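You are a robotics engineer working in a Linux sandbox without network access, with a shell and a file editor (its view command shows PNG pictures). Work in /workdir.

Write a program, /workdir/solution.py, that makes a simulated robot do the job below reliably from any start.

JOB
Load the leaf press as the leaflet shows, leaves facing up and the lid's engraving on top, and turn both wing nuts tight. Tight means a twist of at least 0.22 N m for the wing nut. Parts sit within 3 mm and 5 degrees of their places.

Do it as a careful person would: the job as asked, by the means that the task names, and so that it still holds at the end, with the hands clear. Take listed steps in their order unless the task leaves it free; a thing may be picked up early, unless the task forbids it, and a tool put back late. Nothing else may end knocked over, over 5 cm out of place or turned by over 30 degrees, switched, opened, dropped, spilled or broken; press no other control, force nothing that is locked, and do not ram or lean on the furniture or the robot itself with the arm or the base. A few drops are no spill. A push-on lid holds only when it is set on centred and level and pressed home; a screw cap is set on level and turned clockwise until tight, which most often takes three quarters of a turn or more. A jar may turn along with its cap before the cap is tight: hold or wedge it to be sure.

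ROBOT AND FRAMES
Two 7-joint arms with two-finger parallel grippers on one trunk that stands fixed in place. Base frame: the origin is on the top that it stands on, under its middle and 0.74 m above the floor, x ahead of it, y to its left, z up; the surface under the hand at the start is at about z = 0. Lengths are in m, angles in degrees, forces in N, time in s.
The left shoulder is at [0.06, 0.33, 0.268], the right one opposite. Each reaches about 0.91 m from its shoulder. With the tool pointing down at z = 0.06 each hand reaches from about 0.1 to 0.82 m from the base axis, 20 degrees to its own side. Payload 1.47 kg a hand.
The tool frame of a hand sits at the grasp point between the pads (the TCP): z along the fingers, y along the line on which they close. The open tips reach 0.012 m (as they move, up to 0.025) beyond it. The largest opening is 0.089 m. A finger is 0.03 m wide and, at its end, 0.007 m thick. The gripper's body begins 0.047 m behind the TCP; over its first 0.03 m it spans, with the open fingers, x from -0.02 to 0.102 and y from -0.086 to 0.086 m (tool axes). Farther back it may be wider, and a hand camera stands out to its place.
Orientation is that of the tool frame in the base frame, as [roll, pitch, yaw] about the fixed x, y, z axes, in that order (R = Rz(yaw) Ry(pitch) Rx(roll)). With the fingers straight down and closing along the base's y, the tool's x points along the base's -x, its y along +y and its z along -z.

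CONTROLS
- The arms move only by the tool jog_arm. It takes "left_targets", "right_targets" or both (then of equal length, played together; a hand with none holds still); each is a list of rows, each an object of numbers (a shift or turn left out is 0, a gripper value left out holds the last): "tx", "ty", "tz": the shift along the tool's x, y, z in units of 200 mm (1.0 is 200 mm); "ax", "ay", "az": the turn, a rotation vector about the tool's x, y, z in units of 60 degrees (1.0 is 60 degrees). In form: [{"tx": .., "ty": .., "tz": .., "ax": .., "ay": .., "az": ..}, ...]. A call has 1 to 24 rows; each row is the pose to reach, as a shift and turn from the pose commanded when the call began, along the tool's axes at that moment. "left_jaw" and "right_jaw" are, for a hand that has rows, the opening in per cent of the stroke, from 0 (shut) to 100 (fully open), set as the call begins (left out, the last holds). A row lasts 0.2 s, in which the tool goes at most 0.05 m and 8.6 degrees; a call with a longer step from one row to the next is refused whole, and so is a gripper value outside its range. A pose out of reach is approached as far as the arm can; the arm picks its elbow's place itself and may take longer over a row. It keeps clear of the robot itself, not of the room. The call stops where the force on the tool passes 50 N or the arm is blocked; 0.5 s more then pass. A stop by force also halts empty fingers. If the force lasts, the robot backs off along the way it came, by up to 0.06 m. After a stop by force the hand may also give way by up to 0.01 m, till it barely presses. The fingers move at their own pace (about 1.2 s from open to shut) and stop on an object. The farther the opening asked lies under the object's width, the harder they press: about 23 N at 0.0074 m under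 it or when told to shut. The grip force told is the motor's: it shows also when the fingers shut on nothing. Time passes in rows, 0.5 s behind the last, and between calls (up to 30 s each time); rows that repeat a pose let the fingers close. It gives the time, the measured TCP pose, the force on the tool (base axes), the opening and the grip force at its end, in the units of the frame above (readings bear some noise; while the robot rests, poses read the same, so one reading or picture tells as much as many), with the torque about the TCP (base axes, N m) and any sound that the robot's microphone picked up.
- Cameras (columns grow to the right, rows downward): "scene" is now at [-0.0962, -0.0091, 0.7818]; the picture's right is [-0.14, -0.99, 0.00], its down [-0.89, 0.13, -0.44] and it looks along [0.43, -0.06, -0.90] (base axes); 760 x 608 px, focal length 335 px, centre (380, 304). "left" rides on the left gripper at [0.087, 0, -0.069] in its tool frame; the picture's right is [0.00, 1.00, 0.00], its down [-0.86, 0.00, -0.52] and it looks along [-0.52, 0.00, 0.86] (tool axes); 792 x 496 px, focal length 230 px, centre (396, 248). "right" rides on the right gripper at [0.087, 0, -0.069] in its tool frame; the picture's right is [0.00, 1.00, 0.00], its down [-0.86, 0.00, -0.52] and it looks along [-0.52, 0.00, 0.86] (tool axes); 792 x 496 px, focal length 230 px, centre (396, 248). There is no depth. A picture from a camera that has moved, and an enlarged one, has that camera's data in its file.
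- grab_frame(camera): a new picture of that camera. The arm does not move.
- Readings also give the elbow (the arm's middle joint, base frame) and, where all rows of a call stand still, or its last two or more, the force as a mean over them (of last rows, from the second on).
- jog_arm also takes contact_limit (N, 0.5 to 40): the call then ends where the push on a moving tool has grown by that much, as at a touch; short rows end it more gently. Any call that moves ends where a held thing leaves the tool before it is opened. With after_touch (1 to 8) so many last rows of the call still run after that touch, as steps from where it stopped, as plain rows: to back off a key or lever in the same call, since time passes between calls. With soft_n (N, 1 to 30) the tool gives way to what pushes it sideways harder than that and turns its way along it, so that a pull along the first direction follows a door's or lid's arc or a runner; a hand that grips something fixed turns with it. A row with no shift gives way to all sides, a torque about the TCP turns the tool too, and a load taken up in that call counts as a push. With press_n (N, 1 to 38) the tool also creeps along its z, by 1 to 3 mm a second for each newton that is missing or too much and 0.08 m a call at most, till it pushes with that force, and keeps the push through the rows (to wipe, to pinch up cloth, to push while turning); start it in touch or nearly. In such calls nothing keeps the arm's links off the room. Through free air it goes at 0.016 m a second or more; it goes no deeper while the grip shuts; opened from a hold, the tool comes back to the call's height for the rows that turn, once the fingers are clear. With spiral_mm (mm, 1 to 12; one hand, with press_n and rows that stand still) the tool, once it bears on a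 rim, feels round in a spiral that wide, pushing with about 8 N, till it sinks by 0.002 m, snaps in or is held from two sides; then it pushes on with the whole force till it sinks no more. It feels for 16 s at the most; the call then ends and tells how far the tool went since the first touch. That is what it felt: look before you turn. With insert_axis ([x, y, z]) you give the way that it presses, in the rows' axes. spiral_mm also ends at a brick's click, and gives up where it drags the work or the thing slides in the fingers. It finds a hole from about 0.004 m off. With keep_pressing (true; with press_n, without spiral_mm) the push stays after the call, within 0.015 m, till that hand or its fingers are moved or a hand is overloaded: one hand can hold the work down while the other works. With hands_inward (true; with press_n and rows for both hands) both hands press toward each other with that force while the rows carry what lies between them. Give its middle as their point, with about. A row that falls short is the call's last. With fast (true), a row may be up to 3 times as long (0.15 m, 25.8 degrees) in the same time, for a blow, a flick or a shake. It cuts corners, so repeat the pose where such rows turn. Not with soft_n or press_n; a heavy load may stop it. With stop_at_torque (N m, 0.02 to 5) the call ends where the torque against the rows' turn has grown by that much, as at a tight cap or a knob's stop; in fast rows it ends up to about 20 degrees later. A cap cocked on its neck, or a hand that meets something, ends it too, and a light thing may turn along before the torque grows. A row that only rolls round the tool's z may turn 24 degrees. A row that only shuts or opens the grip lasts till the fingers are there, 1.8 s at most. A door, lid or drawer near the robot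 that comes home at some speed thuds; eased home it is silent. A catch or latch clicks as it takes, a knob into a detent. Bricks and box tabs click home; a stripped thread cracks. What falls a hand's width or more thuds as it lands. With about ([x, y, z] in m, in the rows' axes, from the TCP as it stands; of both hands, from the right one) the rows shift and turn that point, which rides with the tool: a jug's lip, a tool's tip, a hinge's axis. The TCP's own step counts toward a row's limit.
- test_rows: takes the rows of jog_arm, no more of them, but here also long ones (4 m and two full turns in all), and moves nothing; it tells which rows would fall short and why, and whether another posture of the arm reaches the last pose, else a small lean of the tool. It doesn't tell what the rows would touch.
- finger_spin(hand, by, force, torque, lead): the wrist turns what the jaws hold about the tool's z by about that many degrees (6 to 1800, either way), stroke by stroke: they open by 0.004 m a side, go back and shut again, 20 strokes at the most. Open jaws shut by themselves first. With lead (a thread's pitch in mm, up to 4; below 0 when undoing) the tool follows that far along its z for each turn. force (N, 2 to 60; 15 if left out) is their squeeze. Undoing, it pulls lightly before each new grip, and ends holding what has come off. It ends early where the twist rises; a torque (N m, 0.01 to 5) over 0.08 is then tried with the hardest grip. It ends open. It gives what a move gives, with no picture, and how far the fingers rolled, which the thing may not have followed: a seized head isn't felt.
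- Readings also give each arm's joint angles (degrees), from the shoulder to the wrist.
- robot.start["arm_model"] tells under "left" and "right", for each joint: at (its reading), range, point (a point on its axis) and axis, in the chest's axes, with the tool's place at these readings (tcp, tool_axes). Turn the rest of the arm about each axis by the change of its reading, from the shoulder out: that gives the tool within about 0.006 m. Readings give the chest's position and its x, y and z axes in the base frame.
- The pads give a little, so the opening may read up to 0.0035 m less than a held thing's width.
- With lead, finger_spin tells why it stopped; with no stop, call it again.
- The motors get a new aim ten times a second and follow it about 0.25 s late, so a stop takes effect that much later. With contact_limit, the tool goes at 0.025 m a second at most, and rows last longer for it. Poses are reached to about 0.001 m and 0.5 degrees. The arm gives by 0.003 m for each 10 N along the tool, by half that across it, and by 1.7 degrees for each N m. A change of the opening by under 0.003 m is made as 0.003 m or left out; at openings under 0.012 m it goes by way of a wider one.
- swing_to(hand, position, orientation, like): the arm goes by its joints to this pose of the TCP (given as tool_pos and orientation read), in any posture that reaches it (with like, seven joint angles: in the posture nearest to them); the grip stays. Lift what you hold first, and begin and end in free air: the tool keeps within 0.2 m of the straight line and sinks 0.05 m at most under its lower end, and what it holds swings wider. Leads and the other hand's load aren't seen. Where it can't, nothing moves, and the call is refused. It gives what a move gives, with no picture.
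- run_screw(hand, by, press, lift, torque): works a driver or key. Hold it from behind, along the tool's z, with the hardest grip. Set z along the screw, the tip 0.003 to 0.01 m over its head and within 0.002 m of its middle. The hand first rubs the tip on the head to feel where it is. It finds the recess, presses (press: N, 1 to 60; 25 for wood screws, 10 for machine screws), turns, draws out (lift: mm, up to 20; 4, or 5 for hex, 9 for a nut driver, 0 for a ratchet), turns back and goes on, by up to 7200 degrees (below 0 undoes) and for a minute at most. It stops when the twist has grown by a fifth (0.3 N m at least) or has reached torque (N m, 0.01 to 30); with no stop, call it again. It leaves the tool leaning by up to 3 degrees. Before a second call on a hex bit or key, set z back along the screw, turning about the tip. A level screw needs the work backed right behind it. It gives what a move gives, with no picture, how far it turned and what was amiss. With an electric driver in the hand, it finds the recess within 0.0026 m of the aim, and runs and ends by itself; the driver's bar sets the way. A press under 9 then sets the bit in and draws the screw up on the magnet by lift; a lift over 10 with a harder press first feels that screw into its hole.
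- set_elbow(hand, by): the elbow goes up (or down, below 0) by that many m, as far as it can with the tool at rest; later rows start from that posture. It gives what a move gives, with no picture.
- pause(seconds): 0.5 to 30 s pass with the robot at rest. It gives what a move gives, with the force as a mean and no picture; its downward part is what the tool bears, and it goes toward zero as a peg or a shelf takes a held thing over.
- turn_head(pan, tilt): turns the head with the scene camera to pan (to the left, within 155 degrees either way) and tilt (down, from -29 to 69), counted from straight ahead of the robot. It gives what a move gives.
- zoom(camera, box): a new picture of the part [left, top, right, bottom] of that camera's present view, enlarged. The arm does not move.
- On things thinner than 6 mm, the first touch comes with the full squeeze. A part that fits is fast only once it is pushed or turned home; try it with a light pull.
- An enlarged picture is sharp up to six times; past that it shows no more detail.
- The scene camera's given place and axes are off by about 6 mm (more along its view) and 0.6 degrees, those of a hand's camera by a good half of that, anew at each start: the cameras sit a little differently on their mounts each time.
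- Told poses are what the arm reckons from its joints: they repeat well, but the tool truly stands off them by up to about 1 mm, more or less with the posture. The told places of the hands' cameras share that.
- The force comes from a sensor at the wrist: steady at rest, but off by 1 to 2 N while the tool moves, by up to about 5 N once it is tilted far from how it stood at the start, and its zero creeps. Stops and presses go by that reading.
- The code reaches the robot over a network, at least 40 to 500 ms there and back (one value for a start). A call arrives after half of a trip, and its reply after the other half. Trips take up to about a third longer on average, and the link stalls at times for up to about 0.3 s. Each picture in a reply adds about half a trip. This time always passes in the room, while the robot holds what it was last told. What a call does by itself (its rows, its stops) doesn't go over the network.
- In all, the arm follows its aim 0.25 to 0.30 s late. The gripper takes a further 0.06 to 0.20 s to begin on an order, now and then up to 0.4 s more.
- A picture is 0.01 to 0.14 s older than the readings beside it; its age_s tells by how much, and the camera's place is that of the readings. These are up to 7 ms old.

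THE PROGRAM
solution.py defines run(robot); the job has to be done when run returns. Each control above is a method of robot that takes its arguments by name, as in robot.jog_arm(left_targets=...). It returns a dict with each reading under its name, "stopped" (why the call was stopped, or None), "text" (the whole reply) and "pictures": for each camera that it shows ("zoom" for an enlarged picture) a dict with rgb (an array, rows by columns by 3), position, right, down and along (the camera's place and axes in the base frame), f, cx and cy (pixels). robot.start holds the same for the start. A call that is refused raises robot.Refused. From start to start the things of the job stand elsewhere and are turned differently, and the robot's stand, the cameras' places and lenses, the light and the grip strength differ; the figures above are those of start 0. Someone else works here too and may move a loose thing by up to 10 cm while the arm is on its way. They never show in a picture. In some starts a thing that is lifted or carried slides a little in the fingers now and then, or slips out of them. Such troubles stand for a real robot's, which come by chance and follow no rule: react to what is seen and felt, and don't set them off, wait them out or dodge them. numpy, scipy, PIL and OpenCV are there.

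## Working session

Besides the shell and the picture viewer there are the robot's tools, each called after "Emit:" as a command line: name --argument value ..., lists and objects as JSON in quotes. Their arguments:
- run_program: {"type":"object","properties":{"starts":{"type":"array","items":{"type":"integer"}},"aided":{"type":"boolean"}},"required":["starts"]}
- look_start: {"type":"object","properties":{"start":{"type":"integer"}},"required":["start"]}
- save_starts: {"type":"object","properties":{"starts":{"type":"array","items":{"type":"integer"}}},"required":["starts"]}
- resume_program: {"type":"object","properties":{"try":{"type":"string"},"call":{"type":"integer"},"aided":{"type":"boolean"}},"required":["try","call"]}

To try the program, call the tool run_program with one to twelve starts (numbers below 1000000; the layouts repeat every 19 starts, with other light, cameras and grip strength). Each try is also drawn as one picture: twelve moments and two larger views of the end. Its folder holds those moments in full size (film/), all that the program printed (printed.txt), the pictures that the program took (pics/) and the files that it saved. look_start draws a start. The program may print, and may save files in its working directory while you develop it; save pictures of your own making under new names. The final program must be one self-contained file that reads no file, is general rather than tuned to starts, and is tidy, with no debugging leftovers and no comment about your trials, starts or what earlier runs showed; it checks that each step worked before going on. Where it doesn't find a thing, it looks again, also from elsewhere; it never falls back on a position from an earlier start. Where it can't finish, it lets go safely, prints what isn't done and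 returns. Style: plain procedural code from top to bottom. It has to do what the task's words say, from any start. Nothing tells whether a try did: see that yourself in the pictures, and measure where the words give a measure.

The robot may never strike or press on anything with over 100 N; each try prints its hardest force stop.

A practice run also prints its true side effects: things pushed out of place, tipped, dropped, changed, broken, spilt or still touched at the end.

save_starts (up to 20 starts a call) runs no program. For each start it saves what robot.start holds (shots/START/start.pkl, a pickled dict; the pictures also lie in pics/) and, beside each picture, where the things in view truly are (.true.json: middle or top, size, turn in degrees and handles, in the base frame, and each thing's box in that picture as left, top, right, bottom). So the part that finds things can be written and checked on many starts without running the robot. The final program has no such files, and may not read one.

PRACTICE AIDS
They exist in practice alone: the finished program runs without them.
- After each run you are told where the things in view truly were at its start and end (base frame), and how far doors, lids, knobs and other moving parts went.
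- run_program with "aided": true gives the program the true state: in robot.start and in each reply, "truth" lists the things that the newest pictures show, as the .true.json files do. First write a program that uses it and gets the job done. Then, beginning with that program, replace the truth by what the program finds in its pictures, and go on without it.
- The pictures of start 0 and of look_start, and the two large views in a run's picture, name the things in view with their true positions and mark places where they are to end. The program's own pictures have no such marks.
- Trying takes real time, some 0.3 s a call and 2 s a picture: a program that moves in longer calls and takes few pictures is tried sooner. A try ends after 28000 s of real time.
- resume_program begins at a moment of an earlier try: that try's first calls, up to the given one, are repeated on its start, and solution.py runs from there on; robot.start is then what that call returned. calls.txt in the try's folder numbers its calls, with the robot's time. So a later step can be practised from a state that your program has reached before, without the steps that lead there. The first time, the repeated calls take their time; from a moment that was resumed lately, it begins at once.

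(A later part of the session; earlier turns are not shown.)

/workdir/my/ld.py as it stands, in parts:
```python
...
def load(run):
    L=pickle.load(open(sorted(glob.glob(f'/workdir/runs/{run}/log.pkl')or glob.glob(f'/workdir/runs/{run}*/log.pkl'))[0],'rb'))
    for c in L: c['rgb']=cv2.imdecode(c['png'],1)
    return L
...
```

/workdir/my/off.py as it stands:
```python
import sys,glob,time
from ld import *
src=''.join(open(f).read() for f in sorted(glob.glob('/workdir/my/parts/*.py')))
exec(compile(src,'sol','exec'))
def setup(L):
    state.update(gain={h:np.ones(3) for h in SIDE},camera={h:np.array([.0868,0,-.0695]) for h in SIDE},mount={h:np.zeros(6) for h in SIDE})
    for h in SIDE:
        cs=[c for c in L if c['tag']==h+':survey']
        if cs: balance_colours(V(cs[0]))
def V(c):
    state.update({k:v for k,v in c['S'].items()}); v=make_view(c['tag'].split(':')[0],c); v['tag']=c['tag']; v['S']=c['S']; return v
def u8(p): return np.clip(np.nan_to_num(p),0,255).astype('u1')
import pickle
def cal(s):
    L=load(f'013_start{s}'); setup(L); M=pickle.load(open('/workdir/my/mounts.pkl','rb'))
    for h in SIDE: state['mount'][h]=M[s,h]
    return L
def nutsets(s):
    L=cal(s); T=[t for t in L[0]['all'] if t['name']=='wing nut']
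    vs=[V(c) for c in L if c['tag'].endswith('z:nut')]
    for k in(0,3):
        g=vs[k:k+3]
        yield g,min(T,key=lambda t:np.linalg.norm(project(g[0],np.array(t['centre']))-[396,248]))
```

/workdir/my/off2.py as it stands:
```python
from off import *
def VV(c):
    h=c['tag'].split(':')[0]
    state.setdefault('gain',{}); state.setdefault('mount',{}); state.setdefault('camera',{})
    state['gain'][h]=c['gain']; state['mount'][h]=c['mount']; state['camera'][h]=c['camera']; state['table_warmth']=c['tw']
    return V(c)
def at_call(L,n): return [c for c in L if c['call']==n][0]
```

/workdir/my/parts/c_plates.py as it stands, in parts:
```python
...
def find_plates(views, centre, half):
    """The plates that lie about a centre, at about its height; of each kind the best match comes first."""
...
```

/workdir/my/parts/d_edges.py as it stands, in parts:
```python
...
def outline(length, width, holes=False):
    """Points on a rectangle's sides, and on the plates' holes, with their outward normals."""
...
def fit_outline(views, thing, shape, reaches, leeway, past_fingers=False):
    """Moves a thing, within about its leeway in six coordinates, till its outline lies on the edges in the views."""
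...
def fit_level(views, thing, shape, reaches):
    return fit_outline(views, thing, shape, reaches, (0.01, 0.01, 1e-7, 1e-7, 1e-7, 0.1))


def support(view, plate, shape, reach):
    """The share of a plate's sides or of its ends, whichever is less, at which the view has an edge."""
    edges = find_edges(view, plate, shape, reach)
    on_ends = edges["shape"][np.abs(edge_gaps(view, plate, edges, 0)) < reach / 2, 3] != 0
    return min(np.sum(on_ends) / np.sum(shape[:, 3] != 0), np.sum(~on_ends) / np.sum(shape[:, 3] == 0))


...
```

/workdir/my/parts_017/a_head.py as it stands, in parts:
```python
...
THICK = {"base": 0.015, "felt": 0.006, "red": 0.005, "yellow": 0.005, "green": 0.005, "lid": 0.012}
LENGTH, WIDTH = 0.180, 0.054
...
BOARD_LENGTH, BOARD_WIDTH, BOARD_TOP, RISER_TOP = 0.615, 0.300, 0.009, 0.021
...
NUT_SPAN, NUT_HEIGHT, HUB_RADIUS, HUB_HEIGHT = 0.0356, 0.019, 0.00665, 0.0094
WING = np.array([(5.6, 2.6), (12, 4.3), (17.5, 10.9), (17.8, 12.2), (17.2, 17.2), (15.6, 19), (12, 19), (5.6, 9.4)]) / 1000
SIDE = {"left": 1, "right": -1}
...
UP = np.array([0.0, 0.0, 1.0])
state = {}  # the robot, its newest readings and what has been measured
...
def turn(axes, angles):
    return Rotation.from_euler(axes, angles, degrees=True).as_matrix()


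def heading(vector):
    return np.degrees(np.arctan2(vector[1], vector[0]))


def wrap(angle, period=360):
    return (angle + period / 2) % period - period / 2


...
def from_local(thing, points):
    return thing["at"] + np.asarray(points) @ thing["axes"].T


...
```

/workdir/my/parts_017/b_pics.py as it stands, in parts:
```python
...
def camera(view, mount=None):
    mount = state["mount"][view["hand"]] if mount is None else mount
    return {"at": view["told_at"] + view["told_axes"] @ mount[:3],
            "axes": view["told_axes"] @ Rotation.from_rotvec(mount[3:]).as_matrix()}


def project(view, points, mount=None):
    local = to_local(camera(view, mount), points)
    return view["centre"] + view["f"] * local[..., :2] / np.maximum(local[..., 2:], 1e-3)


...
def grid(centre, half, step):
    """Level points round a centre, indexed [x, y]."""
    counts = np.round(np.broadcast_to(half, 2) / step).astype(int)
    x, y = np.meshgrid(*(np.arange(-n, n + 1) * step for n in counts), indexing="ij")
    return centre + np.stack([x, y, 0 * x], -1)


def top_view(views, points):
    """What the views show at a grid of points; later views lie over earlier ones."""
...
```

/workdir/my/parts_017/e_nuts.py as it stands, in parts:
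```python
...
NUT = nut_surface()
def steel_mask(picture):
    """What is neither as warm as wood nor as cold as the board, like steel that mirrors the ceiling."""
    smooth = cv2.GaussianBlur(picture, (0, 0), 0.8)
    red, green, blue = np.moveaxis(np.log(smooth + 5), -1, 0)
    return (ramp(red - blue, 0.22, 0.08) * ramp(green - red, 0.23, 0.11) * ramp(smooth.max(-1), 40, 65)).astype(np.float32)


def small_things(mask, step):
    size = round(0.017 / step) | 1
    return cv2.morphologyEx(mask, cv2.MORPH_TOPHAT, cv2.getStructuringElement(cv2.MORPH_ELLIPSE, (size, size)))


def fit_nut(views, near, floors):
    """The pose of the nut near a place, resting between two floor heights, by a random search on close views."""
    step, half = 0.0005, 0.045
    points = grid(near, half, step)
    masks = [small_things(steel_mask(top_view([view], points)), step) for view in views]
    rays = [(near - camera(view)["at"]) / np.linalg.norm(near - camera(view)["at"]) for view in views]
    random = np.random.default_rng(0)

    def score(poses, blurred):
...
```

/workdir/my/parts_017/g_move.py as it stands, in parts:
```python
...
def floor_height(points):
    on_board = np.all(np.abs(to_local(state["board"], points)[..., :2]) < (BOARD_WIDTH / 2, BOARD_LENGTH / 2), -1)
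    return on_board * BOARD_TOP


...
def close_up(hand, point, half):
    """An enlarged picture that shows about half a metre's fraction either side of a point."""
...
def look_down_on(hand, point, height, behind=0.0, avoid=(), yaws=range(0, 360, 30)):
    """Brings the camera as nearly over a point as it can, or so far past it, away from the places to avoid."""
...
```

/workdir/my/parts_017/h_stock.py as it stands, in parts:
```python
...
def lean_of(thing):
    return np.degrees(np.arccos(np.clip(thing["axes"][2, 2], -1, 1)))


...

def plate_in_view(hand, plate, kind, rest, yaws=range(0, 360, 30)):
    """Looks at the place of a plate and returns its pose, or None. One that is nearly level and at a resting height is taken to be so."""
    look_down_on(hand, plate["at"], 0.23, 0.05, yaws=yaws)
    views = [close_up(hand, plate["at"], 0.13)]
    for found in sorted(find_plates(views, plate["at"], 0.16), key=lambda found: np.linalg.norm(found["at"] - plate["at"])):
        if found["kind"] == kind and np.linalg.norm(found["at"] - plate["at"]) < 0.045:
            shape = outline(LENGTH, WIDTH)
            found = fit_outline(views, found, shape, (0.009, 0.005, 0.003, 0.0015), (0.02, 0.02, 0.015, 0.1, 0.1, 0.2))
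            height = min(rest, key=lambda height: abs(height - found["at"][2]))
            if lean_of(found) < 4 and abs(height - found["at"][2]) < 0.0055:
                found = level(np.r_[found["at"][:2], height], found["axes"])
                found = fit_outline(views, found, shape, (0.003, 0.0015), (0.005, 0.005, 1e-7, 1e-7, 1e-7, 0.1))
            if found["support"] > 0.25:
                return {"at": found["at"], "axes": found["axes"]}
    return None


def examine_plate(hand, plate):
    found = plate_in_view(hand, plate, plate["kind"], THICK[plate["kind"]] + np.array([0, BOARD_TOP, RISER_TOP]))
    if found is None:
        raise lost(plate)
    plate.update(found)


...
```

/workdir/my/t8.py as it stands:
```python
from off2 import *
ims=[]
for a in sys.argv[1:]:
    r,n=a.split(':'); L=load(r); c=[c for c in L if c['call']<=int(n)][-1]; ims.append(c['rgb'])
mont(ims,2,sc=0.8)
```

```bash
cd /workdir/my; python - <<'E'
p='parts/h_stock.py'; s=open(p).read()
a=s.index('def plate_in_view'); b=s.index('def examine_plate')
s=s[:a]+'''def fit_plate(view, place, kind, heights):
    """The pose of the plate that a view shows at a place, or None. Lying level at one of the heights is likelier than leaning."""
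    shape, eye, fits = outline(LENGTH, WIDTH), camera(view)["at"], []
    for found in find_plates([view], place, 0.16):
        if found["kind"] == kind and np.linalg.norm(found["at"] - place) < 0.045:
            for height in heights:
                guess = dict(found, at=eye + (found["at"] - eye) * (height - eye[2]) / (place[2] - eye[2]))
                fits.append((0.0, fit_level([view], guess, shape, (0.009, 0.005, 0.003, 0.0015))))
            fits.append((0.2, fit_outline([view], found, shape, (0.009, 0.005, 0.003, 0.0015), (0.02, 0.02, 0.015, 0.1, 0.1, 0.2))))
    scored = [(end_support(view, fit, shape) + fit["support"] - doubt, fit) for doubt, fit in fits]
    state["dbg"] = scored
    score, best = max(scored, key=lambda pair: pair[0], default=(0, None))
    return {"at": best["at"], "axes": best["axes"]} if score > 0.8 else None


def end_support(view, plate, shape):
    return min(support(view, plate, shape[shape[:, 0] * end > 0], 0.0015) for end in (-1, 1))


def plate_in_view(hand, plate, kind, heights, yaws=range(0, 360, 30)):
    """Looks at the whole of a plate's place, if need be from a second side, and returns its pose, or None."""
    corners, eyes = from_local(plate, grid(np.zeros(3), (0.11, 0.04), 0.01).reshape(-1, 3)), []
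    for _ in range(2):
        look_down_on(hand, plate["at"], 0.23, 0.05, eyes, yaws, corners)
        view = close_up(hand, plate["at"], 0.13)
        found = fit_plate(view, plate["at"], kind, heights)
        if found or not state["dbg"]:
            return found
        eyes.append(camera(view)["at"])
    return None


'''+s[b:]
open(p,'w').write(s)
E
cat > t22.py <<'E'
from off2 import *
NM={'press base':'base','press lid':'lid','felt pad':'felt','red leaf blotter':'red','green leaf blotter':'green','yellow leaf blotter':'yellow'}
for s in sys.argv[1:]:
    L=load(f'017_start{s}')
    for c in L:
        if c['tag'].endswith('zoom') and 0.2<c['position'][2]<0.32 and c['f']<520:
            v=VV(c)
            T=[t for t in c['truth'] if t['name'] in NM]
            if not T: continue
            cen=lambda t: np.linalg.norm(project(v,np.array(t['centre']))-[396,248])
            near=min(T,key=cen)
            T=[t for t in T if np.hypot(*(np.array(t['centre'])-near['centre'])[:2])<0.01]
            t=max(T,key=lambda t:t['foot_top_z'][1] if t['name']!='press base' else 0); k=NM[t['name']]
            top=t['foot_top_z'][1] if k!='base' else t['foot_top_z'][0]+.015
            if k=='base' or len(T)>1: rest=np.array([top,top-0.009 if top-sum(THICK[NM[u['name']]] for u in T)>0.004 else top+.009])
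            else: rest=THICK[k]+np.array([0,BOARD_TOP,RISER_TOP])
            f=fit_plate(v,np.r_[t['centre'][:2],top-0.005],k,rest)
            print(s,c['call'],k,len(T),None if f is None else (np.round((f['at']-np.r_[t['centre'][:2],top])*1e3,1).tolist(),round(lean_of(f),1)),[round(a,2) for a,_ in state['dbg']])
E
python t22.py 1 18 > /tmp/a.txt & python t22.py 17 2 > /tmp/b.txt; wait; cat /tmp/a.txt /tmp/b.txt | sed 's/np.float64(\([^)]*\))/\1/g'
```

```text
1 65 base 1 ([-1.1, 0.1, -0.0], 0.0) [1.92, 0.65, 1.72]
1 117 red 1 ([-0.4, 0.3, -0.0], 0.0) [0.54, 0.51, 1.94, 1.8]
1 138 red 1 ([0.6, -0.1, -0.0], 0.0) [0.59, 0.5, 2.0, 1.8]
1 143 base 1 ([0.1, 0.1, 0.0], 0.0) [1.85, 0.65, 1.64]
1 196 red 1 ([0.8, 0.1, 0.0], 0.0) [0.5, 0.5, 2.0, 1.8]
1 202 base 1 ([0.4, 0.0, -0.0], 0.0) [1.84, 0.58, 1.64]
1 223 red 1 ([0.9, 0.1, -0.0], 0.0) [0.52, 0.5, 2.0, 1.8]
1 228 base 1 ([0.6, 0.1, 0.0], 0.0) [1.91, 0.58, 1.64]
1 259 felt 2 ([0.8, 0.5, -0.0], 0.0) [1.76, 0.72, 1.56]
1 265 red 1 ([0.8, 0.2, 0.0], 0.0) [0.59, 0.5, 2.0, 1.8]
1 292 red 3 ([0.9, 0.4, 0.0], 0.0) [1.85, 0.72, 1.65]
1 300 yellow 1 ([-0.2, 0.7, -0.0], 0.0) [0.0, 0.05, 2.0, 1.8]
1 305 red 3 ([0.3, 0.9, -0.0], 0.0) [1.77, 0.87, 1.65]
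1 335 yellow 4 ([0.5, 0.6, -0.0], 0.0) [1.77, 0.84, 1.57]
1 344 green 1 ([0.1, 0.4, -0.0], 0.0) [0.53, 0.5, 2.0, 1.8]
1 349 yellow 4 ([0.1, -0.3, -0.0], 0.0) [2.0, 0.64, 1.8]
1 375 green 5 ([-0.5, -0.1, -0.0], 0.0) [2.0, 0.65, 1.8]
1 384 lid 1 ([-0.5, 0.3, -0.0], 0.0) [0.61, 0.46, 1.7, 1.49]
1 389 green 5 ([-0.2, 0.7, 0.0], 0.0) [2.0, 0.5, 1.8]
1 418 lid 1 ([-0.1, 0.5, 0.0], 0.0) [0.58, 0.51, 1.62, 1.42]
1 423 green 5 ([-0.5, 0.9, 0.0], 0.0) [2.0, 0.51, 1.8]
1 452 lid 1 ([-0.4, 0.8, -0.0], 0.0) [0.56, 0.5, 1.68, 1.48]
1 457 green 5 ([-0.5, 0.7, 0.0], 0.0) [2.0, 0.5, 1.8]
1 491 lid 1 ([-0.3, 0.6, -0.0], 0.0) [0.46, 0.5, 1.85, 1.16]
1 496 green 5 ([-0.4, 0.6, -0.0], 0.0) [2.0, 0.5, 1.8]
1 511 lid 1 ([-0.1, 0.7, -0.0], 0.0) [0.46, 0.5, 1.76, 1.03]
1 537 felt 6 ([0.0, 0.6, -0.0], 0.0) [2.0, 0.88, 1.8]
1 543 lid 1 ([-0.3, 0.6, -0.0], 0.0) [0.5, 0.49, 2.0, 1.66]
1 557 lid 1 ([-0.2, 0.6, -0.0], 0.0) [0.53, 0.56, 1.97, 1.67]
1 586 lid 7 ([0.6, 0.6, -0.0], 0.0) [1.99, 0.87, 1.8]
18 65 base 1 ([0.8, 0.5, -0.0], 0.0) [1.76, 0.56, 1.56]
18 145 base 1 ([0.5, 0.3, -0.0], 0.0) [1.82, 0.56, 1.56]
18 167 base 1 ([-0.2, 0.1, 0.0], 0.0) [1.77, 0.64, 1.65]
18 173 red 1 ([-0.1, -0.1, -0.0], 0.0) [0.62, 0.5, 2.0, 1.8]
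18 206 felt 1 ([-0.4, 0.5, 0.0], 0.0) [0.5, 0.5, 2.0, 1.8]
18 216 red 1 ([0.2, -0.6, -0.0], 0.0) [0.51, 0.5, 2.0, 1.8]
18 228 felt 1 None [0.5, 0.49, 0.69, 0.59]
18 261 felt 1 ([-0.6, 0.5, 0.0], 0.0) [0.5, 0.5, 0.87, 0.67]
18 271 red 1 ([0.3, -0.6, -0.0], 0.0) [0.53, 0.5, 2.0, 1.8]
18 283 felt 1 None [0.5, 0.49, 0.69, 0.59]
18 319 red 1 ([-0.4, -0.4, -0.0], 0.0) [0.52, 0.7, 2.0, 1.8]
18 329 red 1 ([0.2, -0.4, -0.0], 0.0) [0.52, 0.5, 2.0, 1.8]
18 341 felt 1 None [0.5, 0.49, 0.69, 0.6]
18 377 red 1 ([-0.4, -0.4, -0.0], 0.0) [0.52, 0.64, 2.0, 1.8]
18 387 red 1 ([0.3, -0.4, -0.0], 0.0) [0.52, 0.5, 2.0, 1.8]
18 403 felt 1 None [0.5, 0.49, 0.71, 0.61]
18 429 felt 1 ([0.1, -0.8, 1.6], 0.4) [0.64, 0.5, 1.37, 1.8]
18 439 red 1 ([0.3, -0.5, -0.0], 0.0) [0.52, 0.5, 2.0, 1.8]
18 451 felt 1 None [0.5, 0.48, 0.69, 0.59]
18 475 felt 1 ([-0.1, -0.2, 1.6], 0.8) [0.58, 0.5, 1.58, 1.8]
18 485 red 1 ([0.4, -0.3, -0.0], 0.0) [0.58, 0.5, 2.0, 1.8]
18 497 felt 1 None [0.5, 0.49, 0.7, 0.6]
18 520 felt 1 ([0.1, -0.6, 1.7], 0.9) [0.65, 0.5, 1.1, 1.8]
18 530 red 1 ([0.4, -0.3, -0.0], 0.0) [0.51, 0.5, 2.0, 1.8]
17 66 base 1 ([-1.1, 0.1, 0.0], 0.0) [1.82, 0.62, 1.62]
17 101 base 1 ([-0.9, 0.8, 0.0], 0.0) [1.83, 0.69, 1.7]
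17 123 base 1 ([-0.7, -0.3, -0.0], 0.0) [1.84, 0.72, 1.71]
17 129 felt 1 ([-0.8, 0.5, -0.0], 0.0) [0.5, 0.5, 2.0, 1.8]
17 155 felt 2 ([-0.6, 0.1, -0.0], 0.0) [1.68, 0.47, 1.48]
17 161 red 1 ([-0.7, 0.3, -0.0], 0.0) [0.52, 0.5, 1.99, 1.8]
17 191 red 3 ([-0.8, -0.1, -0.0], 0.0) [1.85, 0.8, 1.65]
17 197 yellow 1 ([-0.1, -0.4, -0.0], 0.0) [0.52, 0.38, 2.0, 1.8]
17 226 yellow 4 ([-0.7, 0.5, -0.0], 0.0) [2.0, 0.64, 1.8]
17 232 green 1 ([-0.5, -0.2, -0.0], 0.0) [0.53, 0.5, 2.0, 1.8]
17 262 green 5 ([-0.7, -0.1, -0.0], 0.0) [2.0, 0.58, 1.8]
17 268 lid 1 ([-0.1, -0.3, -0.0], 0.0) [0.61, 0.5, 2.0, 1.8]
17 282 lid 1 ([-0.4, -0.2, -0.0], 0.0) [0.6, 0.51, 2.0, 1.8]
17 296 lid 1 ([-0.3, -0.5, -0.0], 0.0) [0.54, 0.51, 1.7, 1.49]
17 310 lid 1 ([-0.5, -0.5, -0.0], 0.0) [0.52, 0.5, 1.77, 1.57]
17 324 lid 1 ([-0.7, -0.4, -0.0], 0.0) [0.54, 0.5, 1.85, 1.64]
17 346 felt 1 ([0.2, -0.0, -0.0], 0.0) [0.49, 0.49, 2.0, 1.8]
17 351 green 5 ([-0.9, -0.4, -0.0], 0.0) [2.0, 0.5, 1.8]
17 381 felt 6 ([-0.3, -0.3, -0.0], 0.0) [1.66, 0.5, 1.49]
17 387 lid 1 ([-0.3, -0.5, -0.0], 0.0) [0.54, 0.5, 1.99, 1.8]
17 401 lid 1 ([-0.6, -0.9, -0.0], 0.0) [0.01, 0.77, 2.0, 1.8]
17 428 lid 7 ([-0.8, 0.2, -0.0], 0.0) [2.0, 0.5, 1.8]
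2 65 base 1 ([0.6, 0.1, 0.0], 0.0) [1.11, 0.45, 0.77]
2 71 base 1 None [0.76, 0.74, 0.56]
2 86 yellow 1 None []
2 93 felt 1 None []
2 97 felt 1 ([0.5, 1.1, -0.0], 0.0) [0.42, 0.41, 1.18, 0.99]
2 142 felt 1 None []
2 146 base 1 ([0.4, 0.7, 0.0], 0.0) [0.85, 0.47, 0.65]
2 152 base 1 ([0.4, 0.5, 0.0], 0.0) [0.81, 0.79, 0.67]
2 174 base 1 ([0.6, 0.4, -0.0], 0.0) [1.84, 0.57, 1.64]
2 185 felt 1 ([0.2, -0.2, 1.3], 0.8) [0.65, 0.5, 1.13, 1.8]
2 193 base 1 ([0.7, 0.5, 0.0], 0.0) [1.85, 0.83, 1.64]
2 227 red 1 ([0.0, 0.8, 0.6], 0.9) [0.51, 0.5, 1.5, 1.79]
2 232 base 1 ([0.4, 0.4, 0.0], 0.0) [1.85, 0.84, 1.65]
2 257 felt 2 ([0.5, 1.0, -0.0], 0.0) [1.76, 0.83, 1.56]
2 265 red 1 ([0.2, 0.8, -0.3], 0.7) [0.51, 0.5, 1.78, 1.8]
2 270 felt 2 ([0.1, 1.0, -0.0], 0.0) [1.92, 0.49, 1.72]
2 297 red 3 ([0.2, 0.6, -0.0], 0.0) [1.77, 0.57, 1.57]
2 306 yellow 1 ([-0.1, 0.4, 0.0], 0.0) [0.61, 0.02, 2.0, 1.8]
2 311 red 3 ([0.2, 0.6, 0.0], 0.0) [1.78, 0.86, 1.65]
2 336 yellow 4 ([0.3, 0.5, 0.0], 0.0) [1.77, 0.82, 1.57]
2 344 green 1 ([0.1, 0.9, -0.0], 0.0) [0.52, 0.5, 2.0, 1.8]
2 349 yellow 4 ([0.2, 0.6, -0.0], 0.0) [1.65, 0.58, 1.54]
2 379 green 5 ([0.0, 0.3, 0.0], 0.0) [1.5, 0.65, 1.37]
2 388 felt 1 ([0.2, 0.3, 0.0], 0.0) [0.58, 0.5, 2.0, 1.8]
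2 393 green 5 ([0.6, 0.3, 0.0], 0.0) [1.75, 0.5, 1.72]
2 426 felt 1 ([-0.1, 0.3, 0.0], 0.0) [0.58, 0.5, 2.0, 1.8]
2 431 green 5 ([0.2, -0.0, -0.3], 0.9) [1.53, 0.5, 1.58]
2 457 felt 6 ([1.0, 0.5, -0.0], 0.0) [1.92, 0.12, 1.54]
2 463 lid 1 ([0.1, 0.4, 0.0], 0.0) [0.51, 0.69, 1.87, 1.8]
2 487 lid 7 ([0.7, 0.7, -0.0], 0.0) [2.0, 0.87, 1.8]
2 798 lid 7 ([0.9, 0.4, -0.0], 0.0) [2.0, 0.87, 1.8]
2 822 lid 7 ([0.8, 0.3, -0.0], 0.0) [2.0, 0.87, 1.8]
2 845 lid 7 ([1.0, 0.3, -0.0], 0.0) [2.0, 0.87, 1.8]
```

```bash
cd /workdir/my; python t8.py 017_start2:65 017_start2:71 017_start2:146 017_start2:152 017_start18:228 017_start18:429; sed -n 1,42p ../runs/017_start2/trace.txt | cut -c1-150
```

```text
   0    0.0 > prepare left
  26   48.2   = calibrate q 0.74 [ 5.7 -0.1 -0.4] mad 0.16
  26   48.2 > prepare right
  53  101.8   = calibrate q 0.72 [ 3.6  2.6 -0.4] mad 0.20
  53  101.8 > load_layer 1
  61  107.0   = find_leaflet [ 0.519 -0.069  0.   ] 0.0 board [ 0.328 -0.069  0.009] 0.0
  61  107.0   = sightings felt [423, 141, 22]:0.99 [227, -285, 22]:0.99 [423, 119, 60]:0.87 [245, -271, 60]:0.86
  61  107.0   = sightings red [325, -285, 22]:0.99 [333, -271, 60]:0.85
  61  107.0   = sightings yellow [225, 141, 22]:0.98 [243, 119, 60]:0.87
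  61  107.0   = sightings green [423, -285, 22]:0.99 [423, -271, 60]:0.87
  61  107.0   = sightings lid [331, 123, 60]:0.85 [323, 145, 22]:0.84
  61  107.0   = sightings washer [230, -99, 20]:0.80 [230, -47, 20]:0.76
  61  107.0   = sightings base [127, -135, 22]:0.27 [155, -131, 60]:0.23 [157, 297, 22]:0.19 [493, 285, 22]:0.18 [489, 279, 60]:0.18
  66  115.5   = find_bolt None s 0.06
  67  115.5   = find_bolt [ 0.12 -0.36] s 0.42
  67  115.5   !! examine the base isn't where it was
  72  119.3   = find_bolt None s 0.00
  73  119.3   = find_bolt None s 0.06
  73  119.3   !! examine the base isn't where it was
  86  126.7   !! examine the base isn't where it was
  93  140.6   !! examine the base isn't where it was
  97  146.4   !! examine the base isn't where it was
  97  146.4   = sightings nut [226, -46, 12]:289.20 [226, -99, 12]:283.01 [466, 17, 12]:257.04 [480, -58, 12]:207.65 [195, 122, 12]:144.44
 109  158.4   = fit_nut score 170 nut [466.4  15.5  15.8] yaw 2.1 lean 87.7 | err [0.4 0.5] yaw -0.9 tilt 90 z [0.009, 0.023]
 109  158.4   = examine l nut [466.4  15.5  15.9] yaw 2.1 lean 87.7 | err [0.4 0.5] yaw -0.9 tilt 90 z [0.009, 0.023]
 123  177.5   = fit_nut score 146 nut [482.7 -60.1   7.9] yaw -164.6 lean 90.1 | err [-0.3  0.9] yaw 0.4 tilt 95 z [-0.005, 0.021]
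 123  177.5   = examine r nut [482.7 -60.1   7.9] yaw -164.6 lean 90.1 | err [-0.3  0.9] yaw 0.4 tilt 95 z [-0.005, 0.021]
 135  201.8   = sightings base [155, -109, 60]:0.29 [131, -131, 22]:0.29
 142  216.2   !! examine the base isn't where it was
 147  219.4   = find_bolt [ 0.24 -0.6 ] s 0.26
 148  219.4   = find_bolt [0.24 0.12] s 0.58
 148  219.4   = examine r base [ 117.7 -137.6   15. ] yaw 80.5 lean 0.0 | err [0.7 0.4] yaw 0.5 tilt 0 z [0.0, 0.064]
 148  219.4   > move_press base base
 153  223.0     = find_bolt [ 0.   -0.48] s 0.26
 154  223.0     = find_bolt [0.12 0.12] s 0.56
 154  223.0     = examine r base [ 117.5 -137.7   15. ] yaw 80.4 lean 0.0 | err [0.5 0.3] yaw 0.4 tilt 0 z [0.0, 0.064]
 158  228.0     = support 0.93
 161  238.1     = pick r base [ 0.6  0.  10.3] yaw -100 lean 0 o 0.054 g 16.3
 162  238.1     = low_carry 0.052
 175  253.9     = find_bolt [ 0.   -0.48] s 0.74
 176  253.9     = find_bolt [ 0.12 -0.24] s 0.62
 176  253.9     = examine r base [348.6 -71.9  24. ] yaw 89.9 lean 0.0 | err [0.6 0.1] yaw -0.1 tilt 0 z [0.009, 0.073]
```

View /workdir/my/m.png

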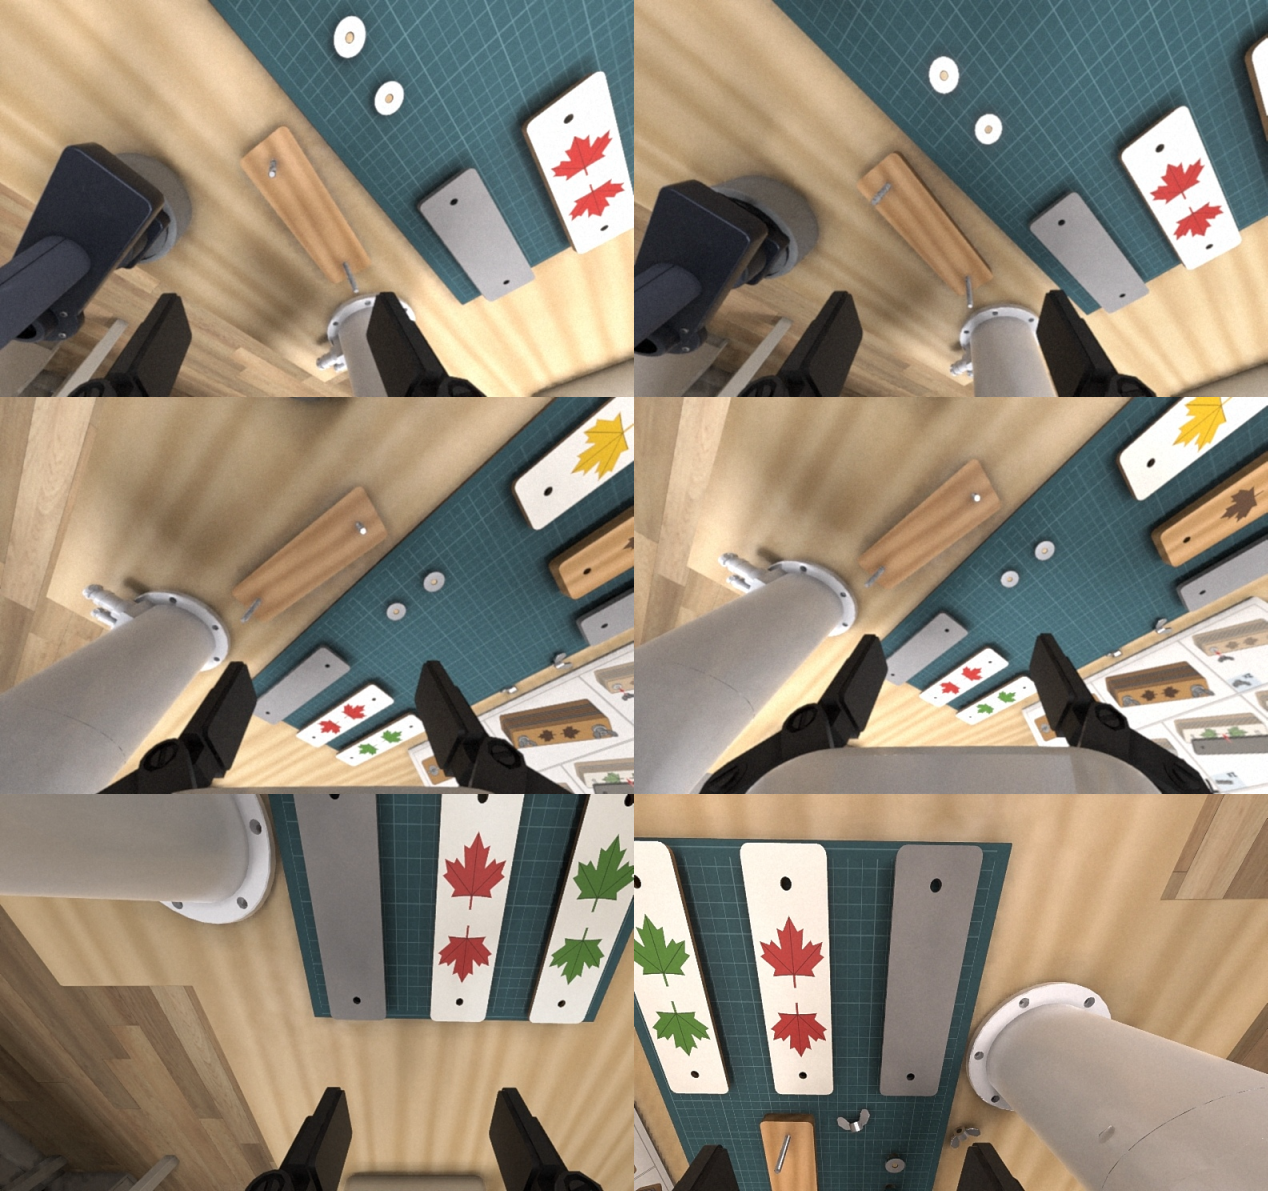

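```bash
cd /workdir/my; python - <<'E'
p='parts/e_nuts.py'; s=open(p).read()
a=s.index('def fit_nut'); 
s=s[:a]+'''def laid_flat(poses, lean, floor):
    """Poses (shift, rotation vector) changed as little as need be to rest on a floor, leaning so."""
    axes = Rotation.from_rotvec(poses[:, 3:]).as_matrix()
    yaw = np.degrees(np.arctan2(axes[:, 1, 0], axes[:, 0, 0])) + 180 * (axes[:, 2, 1] < 0)
    height = floor - np.min(NUT[:, :3] @ turn("x", lean)[2])
    return np.c_[poses[:, :2], np.full(len(yaw), height), Rotation.from_euler("xz", np.c_[0 * yaw + lean, yaw], degrees=True).as_rotvec()]


def fit_nut(views, near, floors):
    """The pose of the nut near a place, resting between two floor heights, by a random search on close views."""
    step, half = 0.0005, 0.045
    points = grid(near, half, step)
    masks = [small_things(steel_mask(top_view([view], points)), step) for view in views]
    rays = [(near - camera(view)["at"]) / np.linalg.norm(near - camera(view)["at"]) for view in views]
    random = np.random.default_rng(0)

    def score(poses, blurred):
        axes = Rotation.from_rotvec(poses[:, 3:]).as_matrix().astype(np.float32)
        spots = axes @ NUT[:, :3].T + poses[:, :3, None].astype(np.float32)
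        normals = axes @ NUT[:, 3:6].T
        total = 0
        for mask, ray in zip(blurred, np.float32(rays)):
            facing = -(ray @ normals)
            area = NUT[:, 6] * np.maximum(facing, 0) * np.clip((ray[2] + 2 * facing * normals[:, 2]) / 0.35, 0, 1)
            x, y = ((spots[:, axis] - spots[:, 2] * ray[axis] / ray[2] + half) / step for axis in (0, 1))
            total = total + np.sum(area * (cv2.remap(mask, y, x, cv2.INTER_LINEAR) - 0.45), 1)
        lowest = spots[:, 2].min(1) + near[2]
        return total * 1e6 / len(views) - (np.abs(lowest - np.clip(lowest, *floors)) / 0.001) ** 2

    def search(poses, stages, lean=None):
        for blur, spread, keep, copies in stages:
            poses = poses if lean is None else laid_flat(poses, lean, floors[0] - near[2])
            scores = score(poses, [gaussian_filter(mask, blur) for mask in masks])
            best = poses[np.argsort(-scores)[:keep]]
            children = np.repeat(best, copies, 0)
            children[:, :3] += random.normal(0, 0.0015 * spread, (len(children), 3))
            jolt = Rotation.from_rotvec(random.normal(0, 0.2 * spread, (len(children), 3)))
            children[:, 3:] = (jolt * Rotation.from_rotvec(children[:, 3:])).as_rotvec()
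            poses = np.r_[best, children]
        return {"kind": "nut", "at": near + best[0, :3], "axes": Rotation.from_rotvec(best[0, 3:]).as_matrix(), "score": scores.max()}

    blob = np.mean([gaussian_filter(mask, 0.004 / step) for mask in masks], 0)
    blob *= np.exp(-np.sum((points - near) ** 2, -1) / 0.04 ** 2)
    middle = points[np.unravel_index(blob.argmax(), blob.shape)] - near
    poses = np.c_[middle + random.normal(0, (0.006, 0.006, 0.002), (6000, 3)), Rotation.random(6000, 0).as_rotvec()]
    stages = [(4, 1.0, 150, 8)] * 4 + [(2, 0.5, 80, 10)] * 5 + [(1, 0.25, 30, 12)] * 6 + [(0.6, 0.1, 10, 25)] * 5
    if floors[0] < floors[1]:
        return search(poses, stages)
    fits = [search(poses[:1500], stages[2::2], lean) for lean in NUT_LEANS]
    state["dbg"] = [round(float(fit["score"])) for fit in fits] + [round(float(search(poses, stages)["score"]))]
    return max(fits, key=lambda fit: fit["score"])


def find_wings(view, middle):
    """The heading of the wings of the upright nut with this middle, seen from above, or None."""
    step, scores = 0.0003, []
    points = grid(middle + UP * (NUT_HEIGHT / 2 - 0.001), 0.024, step)
    steel = steel_mask(top_view([view], points))
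    for angle in range(180):
        spots = grid(np.zeros(3), (0.0175, 0.0036), (step * 2)) @ turn("z", angle).T
        x, y = (np.float32(spots[..., axis] / step + len(points) // 2) for axis in (0, 1))
        strip = cv2.remap(steel, y, x, cv2.INTER_LINEAR)
        ends = strip[:8].mean(0), strip[-8:].mean(0)
        scores.append(np.mean([end[4:-4].mean() - end[[0, -1]].mean() for end in ends]))
    state["dbg"] = max(scores)
    return int(np.argmax(gaussian_filter1d(scores, 2, mode="wrap"))) if max(scores) > 0.25 else None


'''
open(p,'w').write(s)
p='parts/a_head.py'; s=open(p).read()
s=s.replace('''WING = np''','''NUT_LEANS = (0, 90, 117)  # how a nut rests: upright, on the side of its hub, or on its hub's rim and both wings
WING = np''')
open(p,'w').write(s)
E
cat > t23.py <<'E'
from off2 import *
import re
for s in sys.argv[1:]:
    L=load(f'017_start{s}'); n=0
    for line in open(f'../runs/017_start{s}/trace.txt'):
        if 'fit_nut' not in line: continue
        N=int(line.split()[0]); m=re.search(r'nut \[([^\]]*)\] yaw \S+ lean (\S+)',line); at=np.array(m.group(1).split(),float)/1e3
        n+=1
        if s=='8' and n>6 : break
        cs=[c for c in L if c['call']<=N and c['tag'].endswith('zoom')][-3:]
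        vs=[VV(c) for c in cs]
        T=[t for t in cs[-1]['truth'] if t['name']=='wing nut']
        if not T: print(s,N,'no truth'); continue
        t=min(T,key=lambda t:np.linalg.norm(t['centre']-at))
        board=[t for cc in L for t in cc['truth'] or [] if 'teal' in t['name']][0]
        state['board']={'at':np.array(board['centre']),'axes':turn('z',board['yaw']+90)}
        h=floor_height(grid(at,.022,.022)) if at[2]<.045 else np.array([.063])
        if t['centre'][2]>.075 and at[2]>.045:
            w=find_wings(vs[0],np.array(t['centre'])); print(s,N,'wings',w,t['yaw']%180,state['dbg']); continue
        t0=time.time(); state['dbg']=None
        f=fit_nut(vs,np.r_[at[:2],h.mean()+.007],(h.min(),h.max()))
        print(s,N,'old',m.group(2),'new',round(lean_of(f)),'true',t['tilt'],np.round((f['at']-t['centre'])*1e3,1),round(wrap(heading(f['axes'][:,0])-t['yaw'],180),1),round(f['score']),state['dbg'],round(time.time()-t0,1))
E
python t23.py 0 2 17 18 8 > /tmp/a.txt 2>&1 & python t23.py 1 > /tmp/b.txt 2>&1; wait; cat /tmp/a.txt /tmp/b.txt
```

```text
0 78 old 87.5 new 90 true 90 [-0.4 -0.4 -0.4] 1.1 169 [48, 169, 120, 170] 1.1
0 90 old 89.0 new 90 true 90 [-0.7  0.3 -0.4] -0.3 169 [40, 169, 128, 169] 0.9
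0 102 old 83.9 new 90 true 90 [-0.4 -0.3 -0.4] 0.8 168 [49, 168, 115, 170] 0.9
0 544 old 114.8 new 117 true 117 [-0.7  0.3 -0.7] 0.2 142 [39, 132, 142, 148] 0.9
0 572 old 115.8 new 117 true 117 [-0.8  0.3  0.3] 0.2 146 [36, 128, 146, 149] 0.9
0 600 old 115.3 new 117 true 117 [-0.2  0.2  0.3] 0.7 146 [36, 128, 146, 148] 0.9
0 628 old 115.7 new 117 true 117 [-0.4 -0.3  0.3] 0.6 136 [35, 118, 136, 138] 0.9
0 656 old 116.8 new 117 true 117 [-0.4 -0.5  0.3] 0.3 140 [35, 121, 140, 141] 0.9
0 684 old 13.1 new 0 true 0 [-0.2  0.4  0.5] 0.7 70 [70, -21, -3, 73] 1.0
0 743 wings 29 29.0 0.703272
0 760 wings 29 29.0 0.74465144
0 777 wings 29 29.0 0.7824081
0 794 wings 29 29.0 0.7555424
0 811 wings 29 29.0 0.72326124
2 109 old 87.7 new 88 true 90 [ 0.4  0.6 -0.1] -1.0 170 None 0.4
2 123 old 90.1 new 91 true 95 [-0.4  0.9 -0.3] 1.0 146 None 0.5
2 553 old 94.1 new 93 true 94 [-0.6  0.8 -0.4] 0.4 160 None 0.5
2 579 old 90.1 new 90 true 90 [-0.2  0.7  0.1] 1.5 161 None 0.5
2 612 old 90.7 new 90 true 90 [-0.7  1.2 -0.6] 1.5 158 None 0.5
2 627 old 89.6 new 89 true 90 [ 0.6  0.5 -1.2] -0.4 160 None 0.4
2 650 old 97.5 new 110 true 117 [-0.4  1.  -1.3] -0.5 135 None 0.5
2 680 old 116.4 new 117 true 117 [0.1 0.1 0.3] 0.9 142 [42, 126, 142, 145] 0.9
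2 708 old 114.7 new 117 true 117 [0.3 0.  0.3] 0.3 147 [39, 132, 147, 151] 1.0
2 736 old 115.4 new 117 true 117 [-0.3  0.5  0.3] 0.4 141 [42, 126, 141, 144] 0.9
2 764 old 18.6 new 0 true 0 [0.8 0.4 0.5] 0.3 70 [70, -12, 4, 76] 0.9
2 818 wings 166 166.0 0.67604375
2 841 wings 167 166.0 0.71926033
2 864 wings 167 166.0 0.73928654
17 80 old 89.0 new 90 true 90 [-0.4  1.1 -0.4] 0.6 164 [36, 164, 128, 165] 1.0
17 96 old 87.0 new 90 true 90 [-1.2  0.8 -0.4] 0.8 162 [34, 162, 115, 163] 1.0
18 79 old 83.4 new 90 true 90 [ 0.6 -0.2 -0.4] 0.0 170 [54, 170, 119, 172] 1.0
18 111 old 70.9 new 0 true 90 [ -11.6 -147.5    2.5] -2.6 32 [32, 19, 22, 66] 0.9
18 123 old 84.0 new 90 true 90 [ 0.6 -0.4 -0.4] 0.3 169 [53, 169, 115, 171] 1.0
8 79 old 111.6 new 112 true 117 [-0.4 -0.4 -0.6] -0.7 144 None 0.6
8 91 old 90.3 new 0 true 117 [-108.5 -196.     3.5] 48.7 32 [32, 19, 22, 57] 1.0
8 488 old 109.8 new 109 true 117 [-0.6 -0.6 -2.2] -0.0 87 None 0.5
8 518 old 115.1 new 117 true 117 [-0.7 -0.2  0.3] 0.5 139 [39, 120, 139, 141] 0.9
8 546 old 114.6 new 117 true 117 [-0.6  0.1  0.3] 0.6 139 [39, 124, 139, 142] 0.9
8 574 old 115.7 new 117 true 117 [-0.3 -0.3  0.3] 0.8 137 [39, 119, 137, 140] 0.8
1 79 old 96.5 new 90 true 90 [-0.6  0.5 -0.4] -0.2 169 [49, 169, 147, 171] 1.0
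1 110 old 94.0 new 94 true 90 [ 0.3  0.4 -0.5] -0.4 170 None 0.5
1 655 old 88.2 new 90 true 90 [-0.1  0.9 -0.4] 2.0 143 [48, 143, 99, 158] 1.0
1 689 old 95.7 new 90 true 90 [-0.5  0.1 -0.4] -0.6 167 [47, 167, 139, 173] 1.0
1 711 old 13.7 new 0 true 0 [-0.3  0.6 -0.5] -2.5 70 [70, -3, 13, 79] 1.0
1 745 old 14.4 new 0 true 0 [ 0.4  0.9 -0.5] -1.4 71 [71, -4, 12, 79] 0.9
1 778 old 13.7 new 0 true 0 [-0.1  1.  -0.5] -0.7 71 [71, -6, 9, 79] 0.9
1 813 old 16.1 new 0 true 0 [ 0.   0.5 -0.5] -1.7 71 [71, -2, 13, 79] 0.9
1 847 old 14.1 new 0 true 0 [-0.5  0.9 -0.5] -1.5 71 [71, -7, 9, 80] 1.0
1 883 old 13.9 new 0 true 0 [ 0.5  0.7 -0.5] -1.3 71 [71, -3, 12, 79] 0.9
1 917 old 13.5 new 0 true 0 [-0.2  0.4 -0.5] -1.9 71 [71, -4, 12, 79] 1.0
1 951 old 14.4 new 0 true 0 [-0.4  0.6 -0.5] -1.2 71 [71, -6, 10, 79] 1.0
1 986 old 14.7 new 0 true 0 [-0.4  0.3 -0.5] -1.8 71 [71, -2, 14, 79] 1.0
1 1019 old 14.2 new 0 true 0 [-0.4  0.7 -0.5] -1.7 71 [71, -4, 12, 79] 1.0
1 1055 old 14.3 new 0 true 0 [ 0.3  0.1 -0.5] -2.1 71 [71, -3, 13, 79] 1.0
1 1082 old 51.7 new 0 true 0 [-77.5  64.   -0.5] -21.0 -25 [-25, -91, -44, 4] 0.9
1 1104 old 12.5 new 0 true 0 [-0.2 -0.2 -0.5] -1.6 71 [71, -6, 10, 75] 0.9
1 1116 old 17.5 new 0 true 0 [-0.5 -0.2 -0.5] 0.8 70 [70, -8, 6, 77] 1.0
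1 1151 old 14.7 new 0 true 0 [ 0.2  0.6 -0.5] -1.8 71 [71, -3, 12, 79] 0.9
1 1184 old 13.8 new 0 true 0 [ 0.3  0.5 -0.5] -2.6 71 [71, -5, 11, 80] 1.0
1 1217 old 13.5 new 0 true 0 [ 0.5  0.2 -0.5] -2.2 71 [71, -4, 12, 79] 0.9
1 1252 old 13.4 new 0 true 0 [-0.1  0.5 -0.5] -1.1 71 [71, -4, 11, 80] 0.9
1 1288 old 20.5 new 0 true 0 [ 0.4  0.3 -0.5] -1.5 71 [71, -2, 13, 77] 0.9
1 1320 old 15.1 new 0 true 0 [ 0.1  0.5 -0.5] -2.7 71 [71, -4, 11, 79] 1.0
1 1353 old 14.7 new 0 true 0 [-0.4  0.4 -0.5] -1.4 71 [71, -5, 11, 80] 1.0
1 1386 old 14.3 new 0 true 0 [-0.5  0.3 -0.5] -1.6 71 [71, -3, 13, 80] 0.9
1 1419 old 15.8 new 0 true 0 [-0.4  0.1 -0.5] -1.9 71 [71, -3, 13, 79] 0.9
```

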